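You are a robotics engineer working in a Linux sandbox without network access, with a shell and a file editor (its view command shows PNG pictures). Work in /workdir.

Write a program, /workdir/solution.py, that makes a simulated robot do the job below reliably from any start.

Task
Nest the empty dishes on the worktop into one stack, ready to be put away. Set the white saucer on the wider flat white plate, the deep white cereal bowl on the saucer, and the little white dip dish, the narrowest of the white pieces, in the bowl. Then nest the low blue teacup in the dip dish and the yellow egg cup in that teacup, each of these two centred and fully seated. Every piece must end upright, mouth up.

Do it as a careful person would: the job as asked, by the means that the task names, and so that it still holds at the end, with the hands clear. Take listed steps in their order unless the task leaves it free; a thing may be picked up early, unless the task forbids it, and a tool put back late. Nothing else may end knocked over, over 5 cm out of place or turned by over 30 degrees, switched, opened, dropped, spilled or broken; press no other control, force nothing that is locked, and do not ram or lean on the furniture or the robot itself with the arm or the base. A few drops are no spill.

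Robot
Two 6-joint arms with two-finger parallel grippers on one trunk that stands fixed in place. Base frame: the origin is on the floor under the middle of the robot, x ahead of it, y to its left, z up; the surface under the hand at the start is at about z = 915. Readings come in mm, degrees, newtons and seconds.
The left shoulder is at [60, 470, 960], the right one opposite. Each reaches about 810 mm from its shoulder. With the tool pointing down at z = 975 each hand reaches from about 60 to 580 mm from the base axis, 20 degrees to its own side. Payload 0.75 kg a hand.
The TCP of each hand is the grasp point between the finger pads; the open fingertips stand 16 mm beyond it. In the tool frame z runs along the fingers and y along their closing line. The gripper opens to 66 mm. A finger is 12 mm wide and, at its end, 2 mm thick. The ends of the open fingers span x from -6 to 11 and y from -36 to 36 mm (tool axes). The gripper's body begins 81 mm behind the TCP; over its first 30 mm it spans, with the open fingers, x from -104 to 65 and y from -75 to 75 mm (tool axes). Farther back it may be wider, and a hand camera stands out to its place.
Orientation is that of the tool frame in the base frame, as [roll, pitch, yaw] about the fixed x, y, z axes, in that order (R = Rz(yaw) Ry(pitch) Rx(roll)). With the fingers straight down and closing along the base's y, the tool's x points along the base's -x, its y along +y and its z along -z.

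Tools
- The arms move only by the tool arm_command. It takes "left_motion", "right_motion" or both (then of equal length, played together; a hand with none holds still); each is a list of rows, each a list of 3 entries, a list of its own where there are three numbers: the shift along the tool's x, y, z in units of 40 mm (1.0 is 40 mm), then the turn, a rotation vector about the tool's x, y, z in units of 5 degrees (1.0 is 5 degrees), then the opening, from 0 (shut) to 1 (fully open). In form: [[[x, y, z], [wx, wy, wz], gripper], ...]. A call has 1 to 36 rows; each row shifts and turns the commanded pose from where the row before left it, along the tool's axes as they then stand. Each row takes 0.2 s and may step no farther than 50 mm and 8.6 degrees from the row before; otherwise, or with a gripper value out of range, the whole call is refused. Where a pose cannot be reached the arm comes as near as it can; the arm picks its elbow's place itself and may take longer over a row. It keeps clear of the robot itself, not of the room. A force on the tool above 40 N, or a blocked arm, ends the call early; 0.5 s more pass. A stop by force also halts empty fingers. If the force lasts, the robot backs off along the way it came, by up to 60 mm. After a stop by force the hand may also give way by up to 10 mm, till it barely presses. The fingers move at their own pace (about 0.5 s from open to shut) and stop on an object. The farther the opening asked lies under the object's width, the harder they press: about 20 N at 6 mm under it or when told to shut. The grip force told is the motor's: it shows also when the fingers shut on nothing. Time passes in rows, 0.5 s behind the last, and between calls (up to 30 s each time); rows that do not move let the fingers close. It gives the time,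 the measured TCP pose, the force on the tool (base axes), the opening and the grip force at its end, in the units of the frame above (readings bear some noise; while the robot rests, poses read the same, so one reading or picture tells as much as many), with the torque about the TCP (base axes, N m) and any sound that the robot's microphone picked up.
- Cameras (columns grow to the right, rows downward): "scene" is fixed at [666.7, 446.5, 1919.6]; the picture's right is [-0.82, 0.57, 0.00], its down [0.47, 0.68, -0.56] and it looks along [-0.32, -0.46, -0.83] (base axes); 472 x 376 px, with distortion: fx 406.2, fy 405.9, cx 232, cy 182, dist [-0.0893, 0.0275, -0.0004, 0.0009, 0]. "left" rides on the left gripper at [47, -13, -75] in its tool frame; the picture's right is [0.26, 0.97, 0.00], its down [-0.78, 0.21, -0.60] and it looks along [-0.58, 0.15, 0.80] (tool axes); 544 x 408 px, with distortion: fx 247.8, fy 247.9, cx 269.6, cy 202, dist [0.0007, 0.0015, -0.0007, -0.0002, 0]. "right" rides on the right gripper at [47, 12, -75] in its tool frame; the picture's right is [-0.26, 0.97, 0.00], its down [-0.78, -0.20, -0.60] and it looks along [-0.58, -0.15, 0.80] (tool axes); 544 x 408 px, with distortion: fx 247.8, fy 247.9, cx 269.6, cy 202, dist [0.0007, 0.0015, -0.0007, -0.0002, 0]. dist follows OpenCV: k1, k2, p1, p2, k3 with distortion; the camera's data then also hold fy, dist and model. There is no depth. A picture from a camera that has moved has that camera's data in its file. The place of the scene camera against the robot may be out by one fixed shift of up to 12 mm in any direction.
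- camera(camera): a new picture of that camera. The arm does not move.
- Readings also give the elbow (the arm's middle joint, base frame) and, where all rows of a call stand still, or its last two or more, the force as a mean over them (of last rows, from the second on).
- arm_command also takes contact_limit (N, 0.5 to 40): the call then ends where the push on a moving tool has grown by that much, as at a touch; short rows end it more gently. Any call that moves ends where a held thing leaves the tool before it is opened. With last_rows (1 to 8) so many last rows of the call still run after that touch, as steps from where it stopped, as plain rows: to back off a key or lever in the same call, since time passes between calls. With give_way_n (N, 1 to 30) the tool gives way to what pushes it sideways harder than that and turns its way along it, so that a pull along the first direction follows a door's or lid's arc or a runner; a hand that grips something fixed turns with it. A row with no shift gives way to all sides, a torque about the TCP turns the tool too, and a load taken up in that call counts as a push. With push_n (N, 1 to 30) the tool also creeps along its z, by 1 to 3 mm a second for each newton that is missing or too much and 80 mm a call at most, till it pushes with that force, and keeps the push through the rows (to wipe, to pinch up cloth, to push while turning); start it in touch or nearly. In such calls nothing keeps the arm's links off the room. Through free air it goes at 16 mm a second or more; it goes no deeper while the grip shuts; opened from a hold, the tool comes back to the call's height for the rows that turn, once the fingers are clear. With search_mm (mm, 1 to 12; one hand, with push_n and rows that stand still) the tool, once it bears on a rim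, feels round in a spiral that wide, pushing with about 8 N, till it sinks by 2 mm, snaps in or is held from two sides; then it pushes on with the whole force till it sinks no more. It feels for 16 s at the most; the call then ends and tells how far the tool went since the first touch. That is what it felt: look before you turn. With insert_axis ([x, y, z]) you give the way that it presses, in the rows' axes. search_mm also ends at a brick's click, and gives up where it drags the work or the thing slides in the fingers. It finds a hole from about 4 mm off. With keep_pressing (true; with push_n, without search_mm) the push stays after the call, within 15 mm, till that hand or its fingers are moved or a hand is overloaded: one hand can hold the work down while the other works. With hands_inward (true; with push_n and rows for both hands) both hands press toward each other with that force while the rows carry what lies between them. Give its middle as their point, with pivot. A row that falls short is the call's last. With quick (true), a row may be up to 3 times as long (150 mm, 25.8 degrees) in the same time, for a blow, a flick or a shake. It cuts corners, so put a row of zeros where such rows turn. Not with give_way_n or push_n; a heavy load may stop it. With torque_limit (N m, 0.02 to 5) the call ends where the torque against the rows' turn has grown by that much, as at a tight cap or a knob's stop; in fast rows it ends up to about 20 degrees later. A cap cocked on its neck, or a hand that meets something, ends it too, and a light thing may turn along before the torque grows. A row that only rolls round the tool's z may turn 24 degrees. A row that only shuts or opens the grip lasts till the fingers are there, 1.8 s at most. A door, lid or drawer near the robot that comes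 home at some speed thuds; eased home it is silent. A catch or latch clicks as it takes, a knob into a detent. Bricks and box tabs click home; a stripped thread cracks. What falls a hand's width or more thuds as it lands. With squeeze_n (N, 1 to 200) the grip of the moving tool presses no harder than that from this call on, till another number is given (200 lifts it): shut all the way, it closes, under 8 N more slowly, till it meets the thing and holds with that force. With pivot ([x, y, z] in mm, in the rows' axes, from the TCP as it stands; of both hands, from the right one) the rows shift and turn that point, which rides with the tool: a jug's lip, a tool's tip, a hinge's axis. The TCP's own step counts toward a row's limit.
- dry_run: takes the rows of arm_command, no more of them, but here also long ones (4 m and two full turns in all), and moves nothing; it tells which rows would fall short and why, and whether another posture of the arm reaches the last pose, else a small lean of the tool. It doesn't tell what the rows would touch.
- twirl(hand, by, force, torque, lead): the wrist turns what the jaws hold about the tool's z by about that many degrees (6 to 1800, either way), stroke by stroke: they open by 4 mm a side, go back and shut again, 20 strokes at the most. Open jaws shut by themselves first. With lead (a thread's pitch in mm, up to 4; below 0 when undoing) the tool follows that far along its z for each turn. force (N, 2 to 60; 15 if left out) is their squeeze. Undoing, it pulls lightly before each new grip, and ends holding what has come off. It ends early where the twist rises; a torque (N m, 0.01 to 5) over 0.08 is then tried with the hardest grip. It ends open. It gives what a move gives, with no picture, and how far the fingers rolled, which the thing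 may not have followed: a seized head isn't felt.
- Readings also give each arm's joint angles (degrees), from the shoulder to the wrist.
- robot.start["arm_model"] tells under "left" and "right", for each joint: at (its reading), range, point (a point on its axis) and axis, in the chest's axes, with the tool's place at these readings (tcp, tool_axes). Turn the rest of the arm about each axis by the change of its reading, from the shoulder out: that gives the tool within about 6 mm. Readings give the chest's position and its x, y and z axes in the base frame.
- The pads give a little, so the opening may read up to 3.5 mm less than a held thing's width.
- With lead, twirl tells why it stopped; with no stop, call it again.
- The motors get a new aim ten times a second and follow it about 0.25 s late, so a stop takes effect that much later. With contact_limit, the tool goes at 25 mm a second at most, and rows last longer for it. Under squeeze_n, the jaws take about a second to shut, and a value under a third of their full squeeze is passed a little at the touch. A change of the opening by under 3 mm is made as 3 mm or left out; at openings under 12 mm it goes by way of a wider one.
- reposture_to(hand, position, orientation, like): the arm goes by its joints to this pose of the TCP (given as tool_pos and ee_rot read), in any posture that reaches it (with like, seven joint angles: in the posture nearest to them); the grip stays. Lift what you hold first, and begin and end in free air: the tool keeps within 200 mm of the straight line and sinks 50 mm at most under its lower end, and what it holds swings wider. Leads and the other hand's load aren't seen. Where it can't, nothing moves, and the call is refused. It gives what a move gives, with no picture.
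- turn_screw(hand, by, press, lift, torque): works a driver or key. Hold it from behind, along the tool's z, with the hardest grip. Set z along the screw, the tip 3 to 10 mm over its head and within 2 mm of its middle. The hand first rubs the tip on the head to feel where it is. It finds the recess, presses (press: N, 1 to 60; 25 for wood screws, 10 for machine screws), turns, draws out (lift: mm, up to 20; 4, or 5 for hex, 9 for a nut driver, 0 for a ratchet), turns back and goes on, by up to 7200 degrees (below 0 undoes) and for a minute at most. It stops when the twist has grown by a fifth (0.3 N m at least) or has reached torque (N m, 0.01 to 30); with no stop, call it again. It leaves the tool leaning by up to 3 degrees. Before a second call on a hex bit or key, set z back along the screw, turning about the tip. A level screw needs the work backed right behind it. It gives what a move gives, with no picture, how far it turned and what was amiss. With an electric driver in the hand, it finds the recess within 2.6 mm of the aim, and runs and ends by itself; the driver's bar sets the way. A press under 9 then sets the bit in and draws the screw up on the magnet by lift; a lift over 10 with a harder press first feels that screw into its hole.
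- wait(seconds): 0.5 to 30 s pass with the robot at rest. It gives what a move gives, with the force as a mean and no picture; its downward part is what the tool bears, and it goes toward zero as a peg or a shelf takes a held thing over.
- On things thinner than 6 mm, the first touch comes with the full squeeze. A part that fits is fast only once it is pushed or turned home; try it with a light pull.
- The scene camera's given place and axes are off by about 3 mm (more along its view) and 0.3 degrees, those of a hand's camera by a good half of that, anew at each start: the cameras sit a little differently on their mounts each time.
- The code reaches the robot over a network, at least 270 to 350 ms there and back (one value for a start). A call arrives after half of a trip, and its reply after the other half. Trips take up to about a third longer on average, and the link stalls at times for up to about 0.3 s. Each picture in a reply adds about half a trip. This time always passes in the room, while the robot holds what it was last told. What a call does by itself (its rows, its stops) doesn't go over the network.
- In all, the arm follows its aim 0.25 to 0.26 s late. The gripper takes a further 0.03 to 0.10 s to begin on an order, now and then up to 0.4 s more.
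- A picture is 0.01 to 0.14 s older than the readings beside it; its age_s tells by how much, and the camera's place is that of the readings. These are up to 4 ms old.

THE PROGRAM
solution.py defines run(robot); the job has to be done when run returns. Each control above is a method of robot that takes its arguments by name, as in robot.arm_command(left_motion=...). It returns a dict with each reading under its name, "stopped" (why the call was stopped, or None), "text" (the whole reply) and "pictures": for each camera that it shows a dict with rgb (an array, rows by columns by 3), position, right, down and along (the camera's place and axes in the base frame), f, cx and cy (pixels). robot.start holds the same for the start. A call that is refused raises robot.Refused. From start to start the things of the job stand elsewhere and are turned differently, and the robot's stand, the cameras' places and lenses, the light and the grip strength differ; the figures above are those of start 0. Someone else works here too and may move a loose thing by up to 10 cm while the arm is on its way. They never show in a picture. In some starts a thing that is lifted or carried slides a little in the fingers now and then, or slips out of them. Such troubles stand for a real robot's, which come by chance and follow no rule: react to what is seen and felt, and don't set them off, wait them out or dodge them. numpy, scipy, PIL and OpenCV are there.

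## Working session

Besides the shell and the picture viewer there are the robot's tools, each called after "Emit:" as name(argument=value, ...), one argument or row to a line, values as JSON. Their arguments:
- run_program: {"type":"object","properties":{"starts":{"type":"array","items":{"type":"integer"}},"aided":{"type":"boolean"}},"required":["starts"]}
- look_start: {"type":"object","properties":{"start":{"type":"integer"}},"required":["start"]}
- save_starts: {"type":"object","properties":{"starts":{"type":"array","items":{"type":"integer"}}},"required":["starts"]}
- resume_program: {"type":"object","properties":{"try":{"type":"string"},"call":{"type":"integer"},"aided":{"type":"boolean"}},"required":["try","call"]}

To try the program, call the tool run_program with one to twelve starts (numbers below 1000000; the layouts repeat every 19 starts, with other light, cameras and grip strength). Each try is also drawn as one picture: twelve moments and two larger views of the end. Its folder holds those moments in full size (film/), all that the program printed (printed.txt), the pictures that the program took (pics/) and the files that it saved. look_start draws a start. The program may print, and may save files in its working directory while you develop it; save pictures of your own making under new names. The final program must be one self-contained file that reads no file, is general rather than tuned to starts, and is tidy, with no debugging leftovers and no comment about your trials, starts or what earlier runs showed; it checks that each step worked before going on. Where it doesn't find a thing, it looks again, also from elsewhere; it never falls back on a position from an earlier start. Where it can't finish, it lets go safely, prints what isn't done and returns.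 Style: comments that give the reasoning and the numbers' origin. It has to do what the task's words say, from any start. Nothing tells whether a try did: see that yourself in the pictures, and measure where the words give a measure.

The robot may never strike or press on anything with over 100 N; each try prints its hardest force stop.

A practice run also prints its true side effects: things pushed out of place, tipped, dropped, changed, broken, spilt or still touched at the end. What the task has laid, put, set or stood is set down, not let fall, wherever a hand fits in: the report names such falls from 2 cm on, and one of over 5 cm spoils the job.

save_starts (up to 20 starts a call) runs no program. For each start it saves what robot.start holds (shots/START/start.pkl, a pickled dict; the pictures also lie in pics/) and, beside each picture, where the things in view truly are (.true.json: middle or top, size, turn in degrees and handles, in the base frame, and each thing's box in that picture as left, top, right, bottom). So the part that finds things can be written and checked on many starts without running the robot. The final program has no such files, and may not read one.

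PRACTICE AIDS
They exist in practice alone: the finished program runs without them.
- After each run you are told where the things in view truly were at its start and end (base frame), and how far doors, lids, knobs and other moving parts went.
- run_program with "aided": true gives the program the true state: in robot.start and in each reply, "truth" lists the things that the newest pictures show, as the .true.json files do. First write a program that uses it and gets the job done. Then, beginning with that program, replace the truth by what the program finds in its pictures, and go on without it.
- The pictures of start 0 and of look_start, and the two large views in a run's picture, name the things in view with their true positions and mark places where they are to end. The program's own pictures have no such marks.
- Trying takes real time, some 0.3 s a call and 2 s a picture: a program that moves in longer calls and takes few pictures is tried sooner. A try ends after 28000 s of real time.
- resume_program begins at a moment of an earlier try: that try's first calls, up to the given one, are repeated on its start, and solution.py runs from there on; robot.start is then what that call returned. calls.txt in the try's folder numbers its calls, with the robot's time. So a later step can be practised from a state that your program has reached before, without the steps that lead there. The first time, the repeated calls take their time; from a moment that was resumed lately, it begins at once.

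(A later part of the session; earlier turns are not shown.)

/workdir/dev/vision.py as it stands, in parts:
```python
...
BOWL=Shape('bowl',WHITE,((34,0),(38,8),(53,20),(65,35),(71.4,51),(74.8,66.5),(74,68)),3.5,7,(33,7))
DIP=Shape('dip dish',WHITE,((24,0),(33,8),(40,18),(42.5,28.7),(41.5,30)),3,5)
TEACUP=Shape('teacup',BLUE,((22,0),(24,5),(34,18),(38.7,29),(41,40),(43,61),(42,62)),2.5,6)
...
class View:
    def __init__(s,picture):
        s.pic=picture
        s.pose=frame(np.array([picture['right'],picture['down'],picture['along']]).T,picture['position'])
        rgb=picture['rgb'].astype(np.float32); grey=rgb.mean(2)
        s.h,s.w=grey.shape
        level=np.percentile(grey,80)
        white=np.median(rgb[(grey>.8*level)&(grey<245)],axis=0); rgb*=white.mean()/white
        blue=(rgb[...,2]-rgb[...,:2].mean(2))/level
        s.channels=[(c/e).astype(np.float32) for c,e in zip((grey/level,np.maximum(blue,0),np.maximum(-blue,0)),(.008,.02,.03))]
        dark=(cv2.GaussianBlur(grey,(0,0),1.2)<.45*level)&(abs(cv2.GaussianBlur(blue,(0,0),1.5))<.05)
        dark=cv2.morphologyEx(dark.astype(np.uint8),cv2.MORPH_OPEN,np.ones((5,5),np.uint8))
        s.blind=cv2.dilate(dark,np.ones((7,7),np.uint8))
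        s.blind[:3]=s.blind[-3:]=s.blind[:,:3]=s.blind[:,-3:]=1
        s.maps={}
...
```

View /workdir/runs/006_start0/film.png

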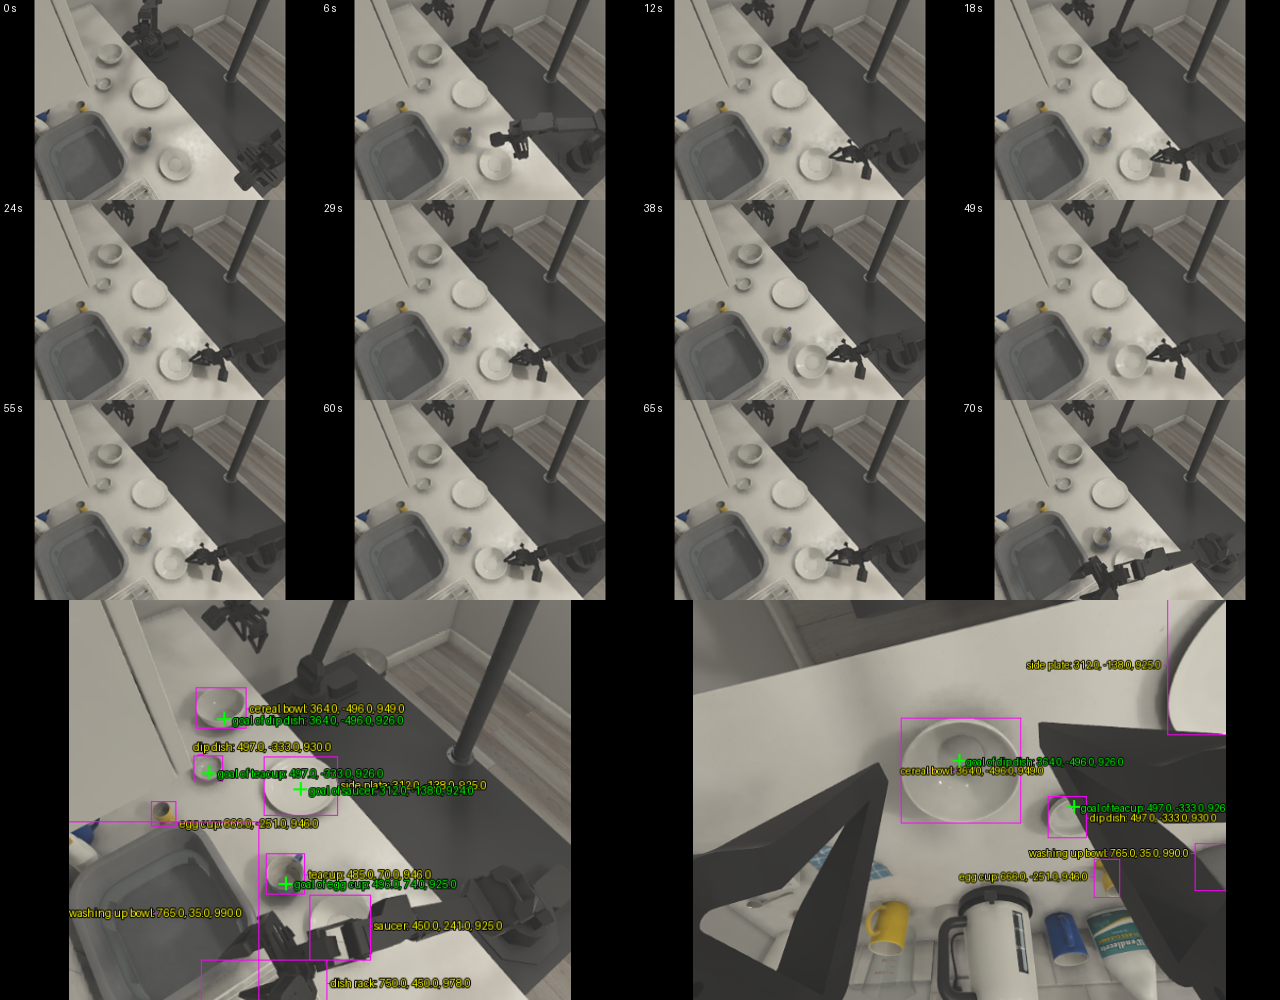

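```bash
cd /workdir; mkdir -p src; cat > src/a_model.py <<'E'
"""Nest the dishes on the worktop into one stack.

Every dish is a body of revolution of known size, so its outline in a single
picture gives its place and tilt against that camera.  The scene camera gives
first guesses.  The picking hand's own camera guides the pinch, because the
hands truly lie some millimetres and degrees off their readings.  The other
hand then watches the stack and the carried dish together, so that the dish is
centred and levelled by what is seen, however it has come to sit in the grip.

Units are mm and degrees; poses are 4 x 4 matrices in the base frame.
"""
from dataclasses import dataclass, field, replace
from itertools import product

import cv2
import numpy as np
from scipy.ndimage import gaussian_filter1d
from scipy.spatial.transform import Rotation

TABLE = 915.0  # the worktop's height, as given; each close look corrects the hand against it
X_AXIS, Y_AXIS, UP = np.eye(3)
FLAT = np.array([1.0, 1.0, 0.0])


class Setback(Exception):
    """A step has not worked; the job makes things safe and tries it again."""


# ---------------------------------------------------------------- geometry

def length(v):
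    return np.linalg.norm(v, axis=-1)


def unit(v):
    return v / (length(v)[..., None] + 1e-12)


def turn(vector):
    """Rotation matrix of a rotation vector in degrees."""
    return cv2.Rodrigues(np.radians(np.asarray(vector, float)))[0]


def turn_vector(R):
    return np.degrees(Rotation.from_matrix(R).as_rotvec())


def swing(a, b):
    """Rotation vector that takes direction a to direction b by the shortest way."""
    normal = np.cross(a, b)
    return unit(normal) * np.degrees(np.arctan2(length(normal), a @ b))


def wrap(angle):
    return (angle + 180) % 360 - 180


def heading(v):
    return np.degrees(np.arctan2(v[1], v[0]))


def frame(R, p):
    M = np.eye(4)
    M[:3, :3], M[:3, 3] = R, p
    return M


def inverse(M):
    return frame(M[:3, :3].T, -M[:3, :3].T @ M[:3, 3])


def apply(M, points):
    return points @ M[:3, :3].T + M[:3, 3]


def shifted(M, v):
    return frame(M[:3, :3], M[:3, 3] + v)


def turned_about(point, vector):
    R = turn(vector)
    return frame(R, point - R @ point)


def circle(radius, z, count=96):
    a = np.linspace(0, 2 * np.pi, count, endpoint=False)
    return np.c_[radius * np.cos(a), radius * np.sin(a), np.full(count, z)]


def grid(half_x, half_y, step, heights=(0,)):
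    xs, ys = (np.arange(-int(h / step), int(h / step) + 1) * step for h in (half_x, half_y))
    return np.stack(np.meshgrid(xs, ys, heights), -1).reshape(-1, 3).astype(float)


# ---------------------------------------------------------------- the dishes

WHITE, BLUE, YELLOW = range(3)


@dataclass(frozen=True)
class Grip:
    """How a dish is held: the TCP's place in its cross-section, and the jaws' openings."""
    radius: float
    height: float
    lean: float       # of the fingers from the vertical, to lie along the wall
    pitches: tuple    # turns about the closing line that the stack leaves room for
    approach: float   # opening on the way in
    release: float    # opening that frees the dish within the stack


@dataclass(frozen=True, eq=False)
class Shape:
    """A dish's measures, read off side views against its overall size."""
    name: str
    colour: int
    wall: tuple        # outer (radius, height) points of the convex part, up to the rim
    floor: float       # height at which the next dish stands in it
    lip: float = 0     # the rim's thickness, where its inner edge shows
    ring: tuple = ()   # (radius, height) of one more circle that shows: floor ring or foot
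    handle: float = 0  # how far a handle reaches from the axis
    grip: Grip = None

    @property
    def radius(self):
        return max(r for r, _ in self.wall)

    @property
    def height(self):
        return self.wall[-1][1]

    @property
    def extent(self):
        return max(self.radius, self.handle)


# All but the egg cup are wider than the jaws' 66 mm, so their wall is pinched.
PLATE = Shape("plate", WHITE, ((60, 0), (85, 10), (100, 18.5), (99, 20)), floor=5)
# The saucer's wall rises at only 25 degrees.  With the fingers 32 degrees over the
# worktop and 36 mm apart, the lower one slips under the rim, the gripper's 150 mm
# rail still clears the top, and shutting tips the saucer up to the fingers' slope.
SAUCER = Shape("saucer", WHITE, ((34, 0), (45, 4), (62, 11.5), (75, 18.5), (74, 20)),
               floor=5, ring=(30, 6), grip=Grip(64, 30, 58, (0,), 36, 36))
BOWL = Shape("bowl", WHITE, ((34, 0), (38, 8), (53, 20), (65, 35), (71.4, 51), (74.8, 66.5), (74, 68)),
             floor=7, lip=3.5, ring=(33, 7), grip=Grip(71, 57, 14, (0, 12, 24), 32, 22))
# Between the dip dish and the bowl's wall there are 10 mm, hence the shallow pinch.
DIP_DISH = Shape("dip dish", WHITE, ((24, 0), (33, 8), (40, 18), (42.5, 28.7), (41.5, 30)),
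                 floor=5, lip=3, grip=Grip(41.6, 32, 12, (0, 10, 20), 26, 12))
TEACUP = Shape("teacup", BLUE, ((22, 0), (24, 5), (34, 18), (38.7, 29), (41, 40), (43, 61), (42, 62)),
               floor=6, lip=2.5, handle=69, grip=Grip(41.3, 56, 6, (0, 12, 24), 30, 16))
# The egg cup is held across its bowl, near the rim, which stands just over the teacup's.
EGG_CUP = Shape("egg cup", YELLOW, ((11, 27), (18, 31), (22.5, 37), (24, 45), (25, 61), (24, 62)),
                floor=32, lip=2.5, ring=(22, 3), grip=Grip(0, 55, 0, (0, 12, 24, 34), 66, 59))
ORDER = (PLATE, SAUCER, BOWL, DIP_DISH, TEACUP, EGG_CUP)

# Doubts are standard deviations: the rim's middle in x, y, z, then the tilt about x and y.
ON_TABLE = (0.1, 0.1, 0.1, 0.1, 0.1)
IN_STACK = (2, 2, 1, 1, 1)
LOOSE = (10, 10, 5, 8, 8)


@dataclass(frozen=True, eq=False)
class Dish:
    shape: Shape
    foot: np.ndarray
    axis: np.ndarray = field(default_factory=lambda: UP)
    doubt: tuple = ON_TABLE
    match: float = 0  # share of the visible edges that the last picture bore out
    seen: float = 0   # share of the edges that were visible in it

    @property
    def pose(self):
        x = unit(np.cross(Y_AXIS, self.axis))
        return frame(np.c_[x, np.cross(self.axis, x), self.axis], self.foot)

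    @property
    def top(self):
        return self.foot + self.axis * self.shape.height

    @property
    def tilt(self):
        return length(swing(self.axis, UP))

    @property
    def score(self):
        return self.match * np.sqrt(self.seen)

    @property
    def lowest(self):
        """Height of the lowest point, which for a tilted dish is under its foot's middle."""
        rings = self.shape.wall + ((self.shape.ring,) if self.shape.ring else ())
        sine = length(self.axis[:2])
        return self.foot[2] + min(min(z * self.axis[2] - r * sine for r, z in rings), 0)

    def moved(self, M):
        return replace(self, foot=apply(M, self.foot), axis=M[:3, :3] @ self.axis)

    def stepped(self, shift, tilt=(0, 0)):
        axis = turn([*tilt, 0]) @ self.axis
        return replace(self, axis=axis, foot=self.top + shift - axis * self.shape.height)

    def pinch(self, bearing, pitch, side):
        """Tool pose that holds the dish at this bearing of its rim, and the way out along the wall."""
        grip = self.shape.grip
        along_wall = self.pose[:3, :3] @ turn(UP * bearing) @ turn(Y_AXIS * grip.lean)
        outward, way_out = along_wall[:, 0], along_wall[:, 2]
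        y, z = side * outward, -way_out
        place = apply(self.pose, turn(UP * bearing) @ [grip.radius, 0, grip.height])
        return frame(np.c_[np.cross(y, z), y, z] @ turn(Y_AXIS * pitch), place), way_out

    def skin(self):
        """Points of the outer surface as spheres of no size, for clearance tests."""
        shape = self.shape
        rings = [(shape.wall[0][0], 0), *shape.wall[1:], (shape.extent, 0.4 * shape.height if shape.handle else shape.height)]
        points = apply(self.pose, np.vstack([circle(r, z, 12) for r, z in rings]))
        return np.c_[points, np.zeros(len(points))]


E
cat > src/b_vision.py <<'E'
# ---------------------------------------------------------------- seeing

BINS = 16  # edge directions told apart in the coarse search


class View:
    """One picture, made ready for finding dishes in it."""

    def __init__(self, picture):
        self.picture = picture
        axes = np.array([picture["right"], picture["down"], picture["along"]]).T
        self.pose = frame(axes, picture["position"])
        rgb = picture["rgb"].astype(np.float32)
        grey = rgb.mean(2)
        self.rows, self.columns = grey.shape
        # The pale worktop fills much of each picture: it sets exposure and white balance.
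        level = np.percentile(grey, 80)
        white = np.median(rgb[(grey > 0.8 * min(level, 240)) & (grey < 250)], axis=0)
        rgb *= white.mean() / white
        blue = (rgb[..., 2] - rgb[..., :2].mean(2)) / level
        # Each channel is scaled so that a slope of 1 per pixel is an edge just over the grain.
        self.channels = [(c / grain).astype(np.float32) for c, grain in
                         ((grey / level, 0.008), (np.maximum(blue, 0), 0.02), (np.maximum(-blue, 0), 0.03))]
        # The robot is dark and colourless; nothing is known of what lies behind it.
        dark = (cv2.GaussianBlur(grey, (0, 0), 1.2) < 0.45 * level) & (abs(cv2.GaussianBlur(blue, (0, 0), 1.5)) < 0.05)
        dark = cv2.morphologyEx(dark.astype(np.uint8), cv2.MORPH_OPEN, np.ones((5, 5), np.uint8))
        self.blind = cv2.dilate(dark, np.ones((7, 7), np.uint8)).astype(bool)
        self.blind[:3] = self.blind[-3:] = self.blind[:, :3] = self.blind[:, -3:] = True
        self.maps = {}

    @property
    def eye(self):
        return self.pose[:3, 3]

    def project(self, points):
        local = (points - self.eye) @ self.pose[:3, :3]
        depth = np.maximum(local[..., 2], 1.0)
        x, y = local[..., 0] / depth, local[..., 1] / depth
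        k1, k2, p1, p2, k3 = self.picture["dist"]
        r2 = np.minimum(x * x + y * y, 2.5)  # the polynomial holds only as far as the corners
        k = 1 + r2 * (k1 + r2 * (k2 + r2 * k3))
        u = self.picture["f"] * (x * k + 2 * p1 * x * y + p2 * (r2 + 2 * x * x)) + self.picture["cx"]
        v = self.picture["fy"] * (y * k + p1 * (r2 + 2 * y * y) + 2 * p2 * x * y) + self.picture["cy"]
        return np.clip(np.stack([u, v], -1), -3000, 3000)

    def index(self, pixels):
        whole = np.rint(pixels).astype(int)
        return np.clip(whole[..., 1], 0, self.rows - 1), np.clip(whole[..., 0], 0, self.columns - 1)

    def shows(self, point, border=0):
        u, v = self.project(point)
        return -border < u < self.columns + border and -border < v < self.rows + border

    def edge_maps(self, channel):
        """For each direction, how far each pixel is more of a falling edge than its surroundings."""
        if channel not in self.maps:
            image = self.channels[channel]
            # Taking off the broad blur leaves sharp edges and drops soft shadows.
            gy, gx = np.gradient(cv2.GaussianBlur(image, (0, 0), 1) - cv2.GaussianBlur(image, (0, 0), 4))
            maps = []
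            for c, s, _ in circle(1, 0, BINS).astype(np.float32):
                edge = np.tanh(np.maximum(-(gx * c + gy * s) - abs(gy * c - gx * s), 0))
                edge = cv2.GaussianBlur(edge, (0, 0), 1.2)
                maps.append((edge - cv2.blur(edge, (21, 21))) * ~self.blind)
            self.maps[channel] = np.array(maps)
        return self.maps[channel]

    def outline(self, dish):
        """The points of the dish that make its silhouette."""
        points = apply(dish.pose, np.vstack([circle(r, z) for r, z in dish.shape.wall]))
        rays = points - self.eye
        ahead = unit(rays.mean(0))
        across = unit(np.cross(ahead, self.pose[:3, 1]))
        flat = np.c_[rays @ across, rays @ np.cross(ahead, across)] / np.maximum(rays @ ahead, 1)[:, None]
        return points[cv2.convexHull(flat.astype(np.float32), returnPoints=False).ravel()]

    def behind(self, points, dish):
        """Which points fall on the dish's silhouette, or within 3 pixels of it."""
        hull = self.project(self.outline(dish)).astype(np.float32)
        return np.array([cv2.pointPolygonTest(hull, p, True) > -3 for p in self.project(points).tolist()], bool)

    def under_rim(self, points, dish):
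        """Which points in the dish are hidden by its near wall."""
        local, eye = apply(inverse(dish.pose), points), apply(inverse(dish.pose), self.eye)
        rise = dish.shape.height - local[:, 2]
        at_rim = local + (eye - local) * (rise / np.maximum(eye[2] - local[:, 2], 1e-3))[:, None]
        return (rise > 0) & (length(at_rim[:, :2]) > dish.shape.radius - 6)

    def trace(self, loop, spacing):
        """Points spaced evenly in the picture along a closed curve, and its outward normals there."""
        loop = np.vstack([loop, loop[:1]])
        pixels = self.project(loop)
        inside = np.clip(pixels, -60, [self.columns + 60, self.rows + 60])
        arc = np.r_[0, np.cumsum(length(np.diff(inside, axis=0)) + 1e-6)]
        marks = np.linspace(0, arc[-1], max(int(arc[-1] / spacing), 16), endpoint=False)
        before, points, after = (np.stack([np.interp((marks + d) % arc[-1], arc, c) for c in loop.T], 1)
                                 for d in (-1.5, 0, 1.5))
        along = unit(self.project(after) - self.project(before))
        sense = np.sign(np.sum(pixels[:-1, 0] * pixels[1:, 1] - pixels[:-1, 1] * pixels[1:, 0]))
        return points, sense * np.c_[along[:, 1], -along[:, 0]]

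    def edges(self, dish, company, spacing=3):
        """The edges that the dish should show: points, normals, weights and channels.

        The two weights are for a channel that falls along the normal and for one that
        rises.  A lip catches more light than what lies on either side of it, as a rule.
        """
        shape, to_dish = dish.shape, inverse(dish.pose)
        eye = apply(to_dish, self.eye)
        from_above = eye[2] > shape.height + 8
        parts = []

        def near(points):
            return unit(apply(to_dish, points)[:, :2]) @ eye[:2] > 0.6 * shape.radius

        def add(points, normals, keep, weights, channel):
            count = len(points[keep])
            parts.append((points[keep], normals[keep], np.tile(weights, (count, 1)), np.full(count, channel)))

        points, normals = self.trace(self.outline(dish), spacing)
        if shape.colour == WHITE:
            add(points, normals, slice(None), (1, 0.6), WHITE)
        else:  # the cups are pale inside, and their far lip is too thin to show colour
            lip = (apply(to_dish, points)[:, 2] > shape.height - 1.5) & from_above
            add(points, normals, ~lip, (1, 0), shape.colour)
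            add(points, normals, lip, (0.3, 0.6), WHITE)
        if shape.lip and from_above:
            inner = apply(dish.pose, circle(shape.radius - shape.lip, shape.height - 0.5))
            points, normals = self.trace(inner, spacing)
            add(points, -normals, near(points), (1, 0), shape.colour)
            if shape.colour == WHITE:
                add(points, -normals, ~near(points), (0.6, 0), WHITE)
        if shape.ring:
            points, normals = self.trace(apply(dish.pose, circle(*shape.ring)), spacing)
            if shape.colour == WHITE:
                add(points, normals, ~self.under_rim(points, dish), (0.5, 0.3), WHITE)
            else:
                add(points, normals, near(points) & ~self.behind(points, dish), (1, 0), shape.colour)
        points, normals, weights, channels = (np.concatenate(p) for p in zip(*parts))
        keep = np.ones(len(points), bool)
        for other in company:
            if other.shape is not shape and length((other.foot - dish.foot)[:2]) < other.shape.radius + shape.radius:
                keep &= ~(self.behind if other.foot[2] > dish.foot[2] else self.under_rim)(points, other)
        return points[keep], normals[keep], weights[keep], channels[keep]

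    def scan(self, dishes, shifts, company):
        """Mean edge evidence for the dishes, moved together by each of these small shifts."""
        evidence, total = np.zeros(len(shifts)), 1e-9
        size = max(np.ptp(self.project(self.outline(d)), axis=0).max() for d in dishes)
        for dish in dishes:
            points, normals, weights, channels = self.edges(dish, company, np.clip(size / 14, 3, 15))
            way = np.rint(np.arctan2(normals[:, 1], normals[:, 0]) / (2 * np.pi) * BINS).astype(int)
            rows, columns = self.index(self.project(points + shifts[:, None]))
            for channel in set(channels):
                m, maps = channels == channel, self.edge_maps(channel)
                falling, rising = (maps[(way[m] + k) % BINS, rows[:, m], columns[:, m]] for k in (0, BINS // 2))
                evidence += np.maximum(falling * weights[m, 0], rising * weights[m, 1]).sum(1)
            total += weights.max(1).sum()
        return evidence / total

    def search(self, dishes, half_x, half_y, heights=(0,), company=(), count=4):
        """The likeliest shifts of a group of dishes, best first."""
        middle = dishes[0].top
        distance = length(middle - self.eye)
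        pixel = distance / self.picture["f"]
        # An outline keeps its form over a patch of about a tenth of its distance.
        step = 1.7 * pixel
        patch = grid(*[min(0.06 * distance, half_x)] * 2, step, heights)
        pitch = np.ptp(patch[:, 0]) + step
        shifts, evidence = [np.zeros((1, 3))], [np.zeros(1)]
        for cell in grid(half_x + 0.4 * pitch, half_y + 0.4 * pitch, pitch):
            if self.shows(middle + cell, border=dishes[0].shape.radius / pixel):
                there = [d.stepped(cell) for d in dishes]
                shifts.append(cell + patch)
                evidence.append(self.scan(there, patch, [*there, *company]))
        shifts, evidence, best = np.vstack(shifts), np.concatenate(evidence), []
        for _ in range(count):
            best.append(shifts[evidence.argmax()])
            evidence[length(shifts - best[-1]) < 7 * pixel] = -1
        return best

    def measure(self, dish, company, reach):
        """Find the true edge within `reach` pixels of each expected one.

        Returns the points, normals, offsets and strengths, and the dish with its match.
        """
        points, normals, weights, channels = self.edges(dish, company)
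        pixels, expected = self.project(points), weights.max(1).sum()
        free = ~self.blind[self.index(pixels)]
        points, normals, weights, channels, pixels = (a[free] for a in (points, normals, weights, channels, pixels))
        if not len(points):
            return points, normals, np.zeros(0), np.zeros(0), replace(dish, match=0, seen=0)
        steps = np.arange(-reach - 6, reach + 6.01, 0.5)
        lines = pixels[:, None] + steps[:, None] * normals[:, None]
        along = np.c_[-normals[:, 1], normals[:, 0]][:, None]
        profiles = np.zeros(lines.shape[:2])
        for channel, k in product(set(channels), range(-2, 3)):  # a mean along the edge quiets the grain
            m = channels == channel
            profiles[m] += cv2.remap(self.channels[channel], (lines + k * along)[m].astype(np.float32), None,
                                     cv2.INTER_LINEAR, borderMode=cv2.BORDER_REPLICATE) / 5
        sharp, broad = (gaussian_filter1d(profiles, s, axis=1, order=1) for s in (1.6, 8))
        fall = (2 * (broad - sharp) * ~self.blind[self.index(lines)])[:, 11:-11]
        left, size, right = abs(fall[:, :-2]), abs(fall[:, 1:-1]), abs(fall[:, 2:])
        steps = steps[12:-12]
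        strength = ((size >= left) & (size > right)) * np.tanh(0.6 * size ** 2)
        strength *= np.where(fall[:, 1:-1] > 0, weights[:, :1], weights[:, 1:])
        best = np.arange(len(points)), (strength * np.exp(-(steps / reach) ** 2)).argmax(1)
        # The top of a parabola through the peak gives the fraction of a step.
        fraction = (right - left)[best] / np.maximum((2 * size - left - right)[best], 1e-9)
        offsets, strength = steps[best[1]] + 0.25 * np.clip(fraction, -1, 1), strength[best]
        visible = weights.max(1).sum()
        match = (strength * np.exp(-(offsets / 1.2) ** 2)).sum() / max(visible, 10)
        return points, normals, offsets, strength, replace(dish, match=match, seen=visible / expected)

    def fit(self, dishes, slack, drift, start=(0, 0, 0), company=(), pivot=None, widest=5):
        """Fit camera and dishes to the edges by robust least squares; returns the camera's pose and the dishes.

        The unknowns, each held to its doubt, are the camera's shift and its turn about
        the pivot (`slack`), a shift of all dishes together (`drift`), and each dish's own.
        """
        given, pivot = self.pose, self.eye if pivot is None else pivot
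        doubts = np.r_[slack, drift, np.concatenate([d.doubt for d in dishes])] + 1e-3
        x = np.zeros(len(doubts))
        x[6:9] = start
        mean = x.copy() * 0

        def state():
            self.pose = shifted(turned_about(pivot, x[3:6]), x[:3]) @ given
            return [d.stepped(x[6:9] + own[:3], own[3:]) for d, own in zip(dishes, x[9:].reshape(-1, 5))]

        for reach in np.r_[np.arange(widest, 2, -1), 2.5, 2, 2, 2]:
            now, rows, rated = state(), [], []
            for i, dish in enumerate(now):
                points, normals, offsets, strength, dish = self.measure(dish, [*now, *company], reach)
                pixels = self.project(points)
                by_shift = np.stack([((self.project(points + 0.1 * e) - pixels) * normals).sum(1) / 0.1
                                     for e in np.eye(3)], 1)
                J = np.zeros((len(points), len(x)))
                J[:, :3], J[:, 3:6] = -by_shift, -np.radians(np.cross(points - pivot - x[:3], by_shift))
                J[:, 6:9] = J[:, 9 + 5 * i:12 + 5 * i] = by_shift
                J[:, 12 + 5 * i:14 + 5 * i] = np.radians(np.cross(points - dish.top, by_shift))[:, :2]
                rows.append((J, offsets, strength))
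                rated.append(dish)
            J, offsets, strength = (np.concatenate(r) for r in zip(*rows))
            step = np.zeros(len(x))
            for _ in range(4):
                # Neighbouring points err together, so each counts as less sure than it is.
                w = strength / (1 + ((offsets - J @ step) / (0.3 * reach)) ** 2) / (0.8 * reach) ** 2
                step = np.linalg.solve(J.T @ (J * w[:, None]) + np.diag(doubts ** -2.0),
                                       J.T @ (w * offsets) - (x - mean) / doubts ** 2)
            x += step
        final, found = state(), self.pose
        self.pose = given
        return found, [replace(d, match=r.match, seen=r.seen) for d, r in zip(final, rated)]

    def handle_bearing(self, cup):
        """Where the cup's handle points: the bearing whose loop is blue, or else hidden behind the cup."""
        loop = np.array([[50, 0, 54], [58, 0, 54], [64, 0, 48], [65.5, 0, 40], [61, 0, 30], [52, 0, 23], [44, 0, 19]])
        bearings, scores = np.arange(0, 360, 5), []
        for bearing in bearings:
            points = apply(cup.pose, loop @ turn(UP * bearing).T)
            at = self.index(self.project(points))
            blue = np.clip(self.channels[BLUE][at] / 4, 0, 1)
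            scores.append(np.where(self.behind(points, cup) | self.blind[at], 0.4, blue).mean())
        return bearings[gaussian_filter1d(scores, 1.5, mode="wrap").argmax()]


E
cat > src/c_arm.py <<'E'
# ---------------------------------------------------------------- the arms

UPPER_ARM, FOREARM, HAND = 305.9, 300.0, 200.0  # between the axes in arm_model
CRANK = 11.31      # the upper arm leans this far forward when the shoulder reads zero
FULL_OPENING = 66.0
FLANGE = np.array([[0, 0, 1], [0, 1, 0], [-1, 0, 0.0]])  # tool axes when all wrist joints read zero
# Joint ranges that are used: inside the true ones, so that there is room to correct, and
# away from the stretched elbow (11 degrees) and the straight wrist, where the arm loses a freedom.
LOWEST = np.array([-140, -90, 27, -140, 16, -165])
HIGHEST = np.array([140, 62, 168, 140, 121, 165])
# Spheres (x, y, z, radius) in the tool frame, from the given spans: rail, camera, its bracket, wrist.
BODY = np.array([(0, y, -96, 17) for y in (-60, -30, 0, 30, 60)]
                + [(50, 0, -85, 20), (-45, 0, -120, 25), (-82, 0, -130, 28), (0, 0, -135, 35), (0, 0, -195, 42)], float)
# A finger is a thin triangle that widens from its tip; y counts from its inner face.
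FINGER = np.array([(0, 1, 13, 3), (0, 2, 0, 6), (7, 4, -15, 7), (-7, 4, -15, 7), (12, 7, -35, 9), (-12, 7, -35, 9),
                   (15, 9, -58, 12), (-15, 9, -58, 12)], float)


def straight(a, b, step, twist):
    """Poses from a (left out) to b, no more than `step` mm and `twist` degrees apart."""
    vector, way = turn_vector(b[:3, :3] @ a[:3, :3].T), b[:3, 3] - a[:3, 3]
    count = int(np.ceil(max(length(way) / step, length(vector) / twist, 1)))
    return [frame(turn(vector * s) @ a[:3, :3], a[:3, 3] + way * s) for s in np.arange(1, count + 1) / count]


def strain(q):
    """How awkward a posture is: zero when it is easy, infinite outside the used ranges."""
    if q is None or (q < LOWEST).any() or (q > HIGHEST).any():
        return np.inf
    margins = np.minimum(q - LOWEST, HIGHEST - q) / [20, 15, 25, 40, 20, 30]
    return (np.maximum(1 - margins, 0) ** 2).sum()


class Arm:
    def __init__(self, robot, side):
        self.robot, self.side, self.reply = robot, side, robot.start
        self.shoulder = np.add(robot.start["chest position"], robot.start["arm_model"][side]["point"][1])
        self.aim = self.reading      # the commanded pose, which the rows start from
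        self.error = np.eye(4)       # the true tool pose against the reading, as last seen
        self.opening = FULL_OPENING
        self.mount = inverse(self.reading) @ View(robot.start["pictures"][side]).pose
        self.load = None             # the held dish, in the tool frame

    @property
    def reading(self):
        R = Rotation.from_euler("xyz", self.reply[self.side + "_ee_rot"], degrees=True).as_matrix()
        return frame(R, self.reply[self.side + "_tool_pos"])

    @property
    def pose(self):
        return self.reading @ self.error

    @property
    def posture(self):
        """The joint angles, all counted right-handed; the left arm reads three of them mirrored."""
        sign = -1 if self.side == "left" else 1
        return np.delete(self.reply[self.side + "_joint angles"], 2) * [sign, 1, 1, sign, 1, sign]

    @property
    def rest(self):
        """Folded up, with the hand in front of its shoulder and high over the worktop's edge."""
        return self.joints(frame(np.diag([-1.0, 1, -1]), self.shoulder + [190, 0, 215]))

    def chain(self, q):
        """The elbow's place and the tool's pose in a posture."""
        R = turn(UP * q[0])
        elbow = self.shoulder + R @ turn(Y_AXIS * (q[1] + CRANK)) @ UP * UPPER_ARM
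        R = R @ turn(Y_AXIS * (q[1] + q[2] - 90))
        wrist = elbow + R @ X_AXIS * FOREARM
        R = R @ turn(X_AXIS * q[3]) @ turn(Y_AXIS * q[4]) @ turn(X_AXIS * q[5]) @ FLANGE
        return elbow, frame(R, wrist + R[:, 2] * HAND)

    def joints(self, pose):
        """The elbow-up posture that puts the tool at this pose, or None."""
        way = pose[:3, 3] - pose[:3, 2] * HAND - self.shoulder
        span = length(way)
        if not 60 < span < UPPER_ARM + FOREARM:
            return None
        at_shoulder, at_elbow = np.degrees(np.arccos([
            (UPPER_ARM ** 2 + span ** 2 - FOREARM ** 2) / (2 * UPPER_ARM * span),
            (UPPER_ARM ** 2 + FOREARM ** 2 - span ** 2) / (2 * UPPER_ARM * FOREARM)]))
        yaw = heading(way)
        shoulder = 90 - np.degrees(np.arcsin(way[2] / span)) - at_shoulder - CRANK
        elbow = 180 - at_elbow + CRANK
        W = (turn(UP * yaw) @ turn(Y_AXIS * (shoulder + elbow - 90))).T @ pose[:3, :3] @ FLANGE.T
        wrist = np.arctan2(W[1, 0], -W[2, 0]), np.arccos(np.clip(W[0, 0], -1, 1)), np.arctan2(W[0, 1], W[0, 2])
        return np.r_[yaw, shoulder, elbow, np.degrees(wrist)]

    def spheres(self, q, opening=FULL_OPENING):
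        """The arm as spheres (x, y, z, radius): fingers first, then gripper and links."""
        elbow, pose = self.chain(q)
        finger = FINGER + [0, opening / 2, 0, 0]
        hand = np.vstack([finger, finger * [1, -1, 1, 1], BODY])
        hand[:, :3] = apply(pose, hand[:, :3])
        links = np.vstack([np.linspace(hand[-1, :3], elbow, 6)[1:], np.linspace(elbow, self.shoulder, 5)[1:-1]])
        return np.vstack([hand, np.c_[links, np.full(len(links), 38)]])

    def follow(self, poses):
        """Command these poses, one a row."""
        for first in range(0, len(poses), 36):
            rows = []
            for pose in poses[first:first + 36]:
                change = inverse(self.aim) @ pose
                rows.append([(change[:3, 3] / 40).tolist(), (turn_vector(change[:3, :3]) / 5).tolist(),
                             self.opening / FULL_OPENING])
                self.aim = pose
            self.reply = self.robot.arm_command(**{self.side + "_motion": rows})
            if self.reply["stopped"]:
                self.aim = self.reading  # a stop resets the commanded pose
                raise Setback(self.reply["stopped"])

    def open_to(self, opening, rows=1):
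        for self.opening in np.linspace(self.opening, opening, rows + 1)[1:].tolist():
            self.follow([self.aim])

    def bend_to(self, q):
        """Move evenly in the joints to a posture."""
        now = self.joints(self.aim)
        now = self.posture if now is None else now
        poses = [self.aim]
        for between in np.linspace(now, q, int(abs(q - now).max() / 3) + 2)[1:]:
            poses += straight(poses[-1], self.chain(between)[1], 40, 8)
        self.follow(poses[1:])

    def reach(self, pose, within=1.0, tries=5, step=8):
        """Go straight to a true pose; returns what is left of the way.

        The soft joints leave the tool up to 2 cm off its command, so the rest is added again
        and again.  The lead is bounded, so a hand that is held up presses only lightly.
        """
        goal = pose @ inverse(self.error)
        for _ in range(tries):
            rest = goal[:3, 3] - self.reading[:3, 3]
            twist = goal[:3, :3] @ self.reading[:3, :3].T
            if length(rest) < within and length(turn_vector(twist)) < 1:
                break
            lead = np.clip(self.aim[:3, 3] + rest - goal[:3, 3], [-12, -12, -12], [12, 12, 30])
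            lean = turn_vector(twist @ self.aim[:3, :3] @ goal[:3, :3].T)
            aim = frame(turn(np.clip(lean, -4, 4)) @ goal[:3, :3], goal[:3, 3] + lead)
            if self.joints(aim) is None:
                break
            self.follow(straight(self.aim, aim, step, 3))
        return goal[:3, 3] - self.reading[:3, 3]

    def picture(self):
        """A new picture, placed where the camera is believed to be."""
        view = View(self.robot.camera(camera=self.side)["pictures"][self.side])
        view.pose = self.pose @ self.mount
        return view

    def correct(self, view, camera_pose):
        view.pose = camera_pose
        self.error = inverse(self.reading) @ camera_pose @ inverse(self.mount)


E
```

```text
(no output)
```

```bash
cd /workdir; ls; ls src dev runs; wc -l src/*; cat src/a_model.py
```

```text
dev
pics
runs
shots
solution.py
src
start0
dev:
__pycache__
core.py
fit0.pkl
fit0.py
lib.py
mont.py
poses.pkl
rect.py
scenes0.png
scenes1.png
sheet.py
showlog.py
strips.py
tab.py
tcal.py
tscene.py
v.png
v1.png
vis0.py
vision.py
zoom.py

runs:
002_start0
003_start0
004_start0
005_start21
005_start23
005_start26
005_start28
005_start31
005_start34
005_start36
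005_start37
006_start0

src:
a_model.py
b_vision.py
c_arm.py
  217 src/a_model.py
  267 src/b_vision.py
  155 src/c_arm.py
  639 total
"""Nest the dishes on the worktop into one stack.

Every dish is a body of revolution of known size, so its outline in a single
picture gives its place and tilt against that camera.  The scene camera gives
first guesses.  The picking hand's own camera guides the pinch, because the
hands truly lie some millimetres and degrees off their readings.  The other
hand then watches the stack and the carried dish together, so that the dish is
centred and levelled by what is seen, however it has come to sit in the grip.

Units are mm and degrees; poses are 4 x 4 matrices in the base frame.
"""
from dataclasses import dataclass, field, replace
from itertools import product

import cv2
import numpy as np
from scipy.ndimage import gaussian_filter1d
from scipy.spatial.transform import Rotation

TABLE = 915.0  # the worktop's height, as given; each close look corrects the hand against it
X_AXIS, Y_AXIS, UP = np.eye(3)
FLAT = np.array([1.0, 1.0, 0.0])


class Setback(Exception):
    """A step has not worked; the job makes things safe and tries it again."""


# ---------------------------------------------------------------- geometry

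def length(v):
    return np.linalg.norm(v, axis=-1)


def unit(v):
    return v / (length(v)[..., None] + 1e-12)


def turn(vector):
    """Rotation matrix of a rotation vector in degrees."""
    return cv2.Rodrigues(np.radians(np.asarray(vector, float)))[0]


def turn_vector(R):
    return np.degrees(Rotation.from_matrix(R).as_rotvec())


def swing(a, b):
    """Rotation vector that takes direction a to direction b by the shortest way."""
    normal = np.cross(a, b)
    return unit(normal) * np.degrees(np.arctan2(length(normal), a @ b))


def wrap(angle):
    return (angle + 180) % 360 - 180


def heading(v):
    return np.degrees(np.arctan2(v[1], v[0]))


def frame(R, p):
    M = np.eye(4)
    M[:3, :3], M[:3, 3] = R, p
    return M


def inverse(M):
    return frame(M[:3, :3].T, -M[:3, :3].T @ M[:3, 3])


def apply(M, points):
    return points @ M[:3, :3].T + M[:3, 3]


def shifted(M, v):
    return frame(M[:3, :3], M[:3, 3] + v)


def turned_about(point, vector):
    R = turn(vector)
    return frame(R, point - R @ point)


def circle(radius, z, count=96):
    a = np.linspace(0, 2 * np.pi, count, endpoint=False)
    return np.c_[radius * np.cos(a), radius * np.sin(a), np.full(count, z)]


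def grid(half_x, half_y, step, heights=(0,)):
    xs, ys = (np.arange(-int(h / step), int(h / step) + 1) * step for h in (half_x, half_y))
    return np.stack(np.meshgrid(xs, ys, heights), -1).reshape(-1, 3).astype(float)


# ---------------------------------------------------------------- the dishes

WHITE, BLUE, YELLOW = range(3)


@dataclass(frozen=True)
class Grip:
    """How a dish is held: the TCP's place in its cross-section, and the jaws' openings."""
    radius: float
    height: float
    lean: float       # of the fingers from the vertical, to lie along the wall
    pitches: tuple    # turns about the closing line that the stack leaves room for
    approach: float   # opening on the way in
    release: float    # opening that frees the dish within the stack


@dataclass(frozen=True, eq=False)
class Shape:
    """A dish's measures, read off side views against its overall size."""
    name: str
    colour: int
    wall: tuple        # outer (radius, height) points of the convex part, up to the rim
    floor: float       # height at which the next dish stands in it
    lip: float = 0     # the rim's thickness, where its inner edge shows
    ring: tuple = ()   # (radius, height) of one more circle that shows: floor ring or foot
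    handle: float = 0  # how far a handle reaches from the axis
    grip: Grip = None

    @property
    def radius(self):
        return max(r for r, _ in self.wall)

    @property
    def height(self):
        return self.wall[-1][1]

    @property
    def extent(self):
        return max(self.radius, self.handle)


# All but the egg cup are wider than the jaws' 66 mm, so their wall is pinched.
PLATE = Shape("plate", WHITE, ((60, 0), (85, 10), (100, 18.5), (99, 20)), floor=5)
# The saucer's wall rises at only 25 degrees.  With the fingers 32 degrees over the
# worktop and 36 mm apart, the lower one slips under the rim, the gripper's 150 mm
# rail still clears the top, and shutting tips the saucer up to the fingers' slope.
SAUCER = Shape("saucer", WHITE, ((34, 0), (45, 4), (62, 11.5), (75, 18.5), (74, 20)),
               floor=5, ring=(30, 6), grip=Grip(64, 30, 58, (0,), 36, 36))
BOWL = Shape("bowl", WHITE, ((34, 0), (38, 8), (53, 20), (65, 35), (71.4, 51), (74.8, 66.5), (74, 68)),
             floor=7, lip=3.5, ring=(33, 7), grip=Grip(71, 57, 14, (0, 12, 24), 32, 22))
# Between the dip dish and the bowl's wall there are 10 mm, hence the shallow pinch.
DIP_DISH = Shape("dip dish", WHITE, ((24, 0), (33, 8), (40, 18), (42.5, 28.7), (41.5, 30)),
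                 floor=5, lip=3, grip=Grip(41.6, 32, 12, (0, 10, 20), 26, 12))
TEACUP = Shape("teacup", BLUE, ((22, 0), (24, 5), (34, 18), (38.7, 29), (41, 40), (43, 61), (42, 62)),
               floor=6, lip=2.5, handle=69, grip=Grip(41.3, 56, 6, (0, 12, 24), 30, 16))
# The egg cup is held across its bowl, near the rim, which stands just over the teacup's.
EGG_CUP = Shape("egg cup", YELLOW, ((11, 27), (18, 31), (22.5, 37), (24, 45), (25, 61), (24, 62)),
                floor=32, lip=2.5, ring=(22, 3), grip=Grip(0, 55, 0, (0, 12, 24, 34), 66, 59))
ORDER = (PLATE, SAUCER, BOWL, DIP_DISH, TEACUP, EGG_CUP)

# Doubts are standard deviations: the rim's middle in x, y, z, then the tilt about x and y.
ON_TABLE = (0.1, 0.1, 0.1, 0.1, 0.1)
IN_STACK = (2, 2, 1, 1, 1)
LOOSE = (10, 10, 5, 8, 8)


@dataclass(frozen=True, eq=False)
class Dish:
    shape: Shape
    foot: np.ndarray
    axis: np.ndarray = field(default_factory=lambda: UP)
    doubt: tuple = ON_TABLE
    match: float = 0  # share of the visible edges that the last picture bore out
    seen: float = 0   # share of the edges that were visible in it

    @property
    def pose(self):
        x = unit(np.cross(Y_AXIS, self.axis))
        return frame(np.c_[x, np.cross(self.axis, x), self.axis], self.foot)

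    @property
    def top(self):
        return self.foot + self.axis * self.shape.height

    @property
    def tilt(self):
        return length(swing(self.axis, UP))

    @property
    def score(self):
        return self.match * np.sqrt(self.seen)

    @property
    def lowest(self):
        """Height of the lowest point, which for a tilted dish is under its foot's middle."""
        rings = self.shape.wall + ((self.shape.ring,) if self.shape.ring else ())
        sine = length(self.axis[:2])
        return self.foot[2] + min(min(z * self.axis[2] - r * sine for r, z in rings), 0)

    def moved(self, M):
        return replace(self, foot=apply(M, self.foot), axis=M[:3, :3] @ self.axis)

    def stepped(self, shift, tilt=(0, 0)):
        axis = turn([*tilt, 0]) @ self.axis
        return replace(self, axis=axis, foot=self.top + shift - axis * self.shape.height)

    def pinch(self, bearing, pitch, side):
        """Tool pose that holds the dish at this bearing of its rim, and the way out along the wall."""
        grip = self.shape.grip
        along_wall = self.pose[:3, :3] @ turn(UP * bearing) @ turn(Y_AXIS * grip.lean)
        outward, way_out = along_wall[:, 0], along_wall[:, 2]
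        y, z = side * outward, -way_out
        place = apply(self.pose, turn(UP * bearing) @ [grip.radius, 0, grip.height])
        return frame(np.c_[np.cross(y, z), y, z] @ turn(Y_AXIS * pitch), place), way_out

    def skin(self):
        """Points of the outer surface as spheres of no size, for clearance tests."""
        shape = self.shape
        rings = [(shape.wall[0][0], 0), *shape.wall[1:], (shape.extent, 0.4 * shape.height if shape.handle else shape.height)]
        points = apply(self.pose, np.vstack([circle(r, z, 12) for r, z in rings]))
        return np.c_[points, np.zeros(len(points))]
```

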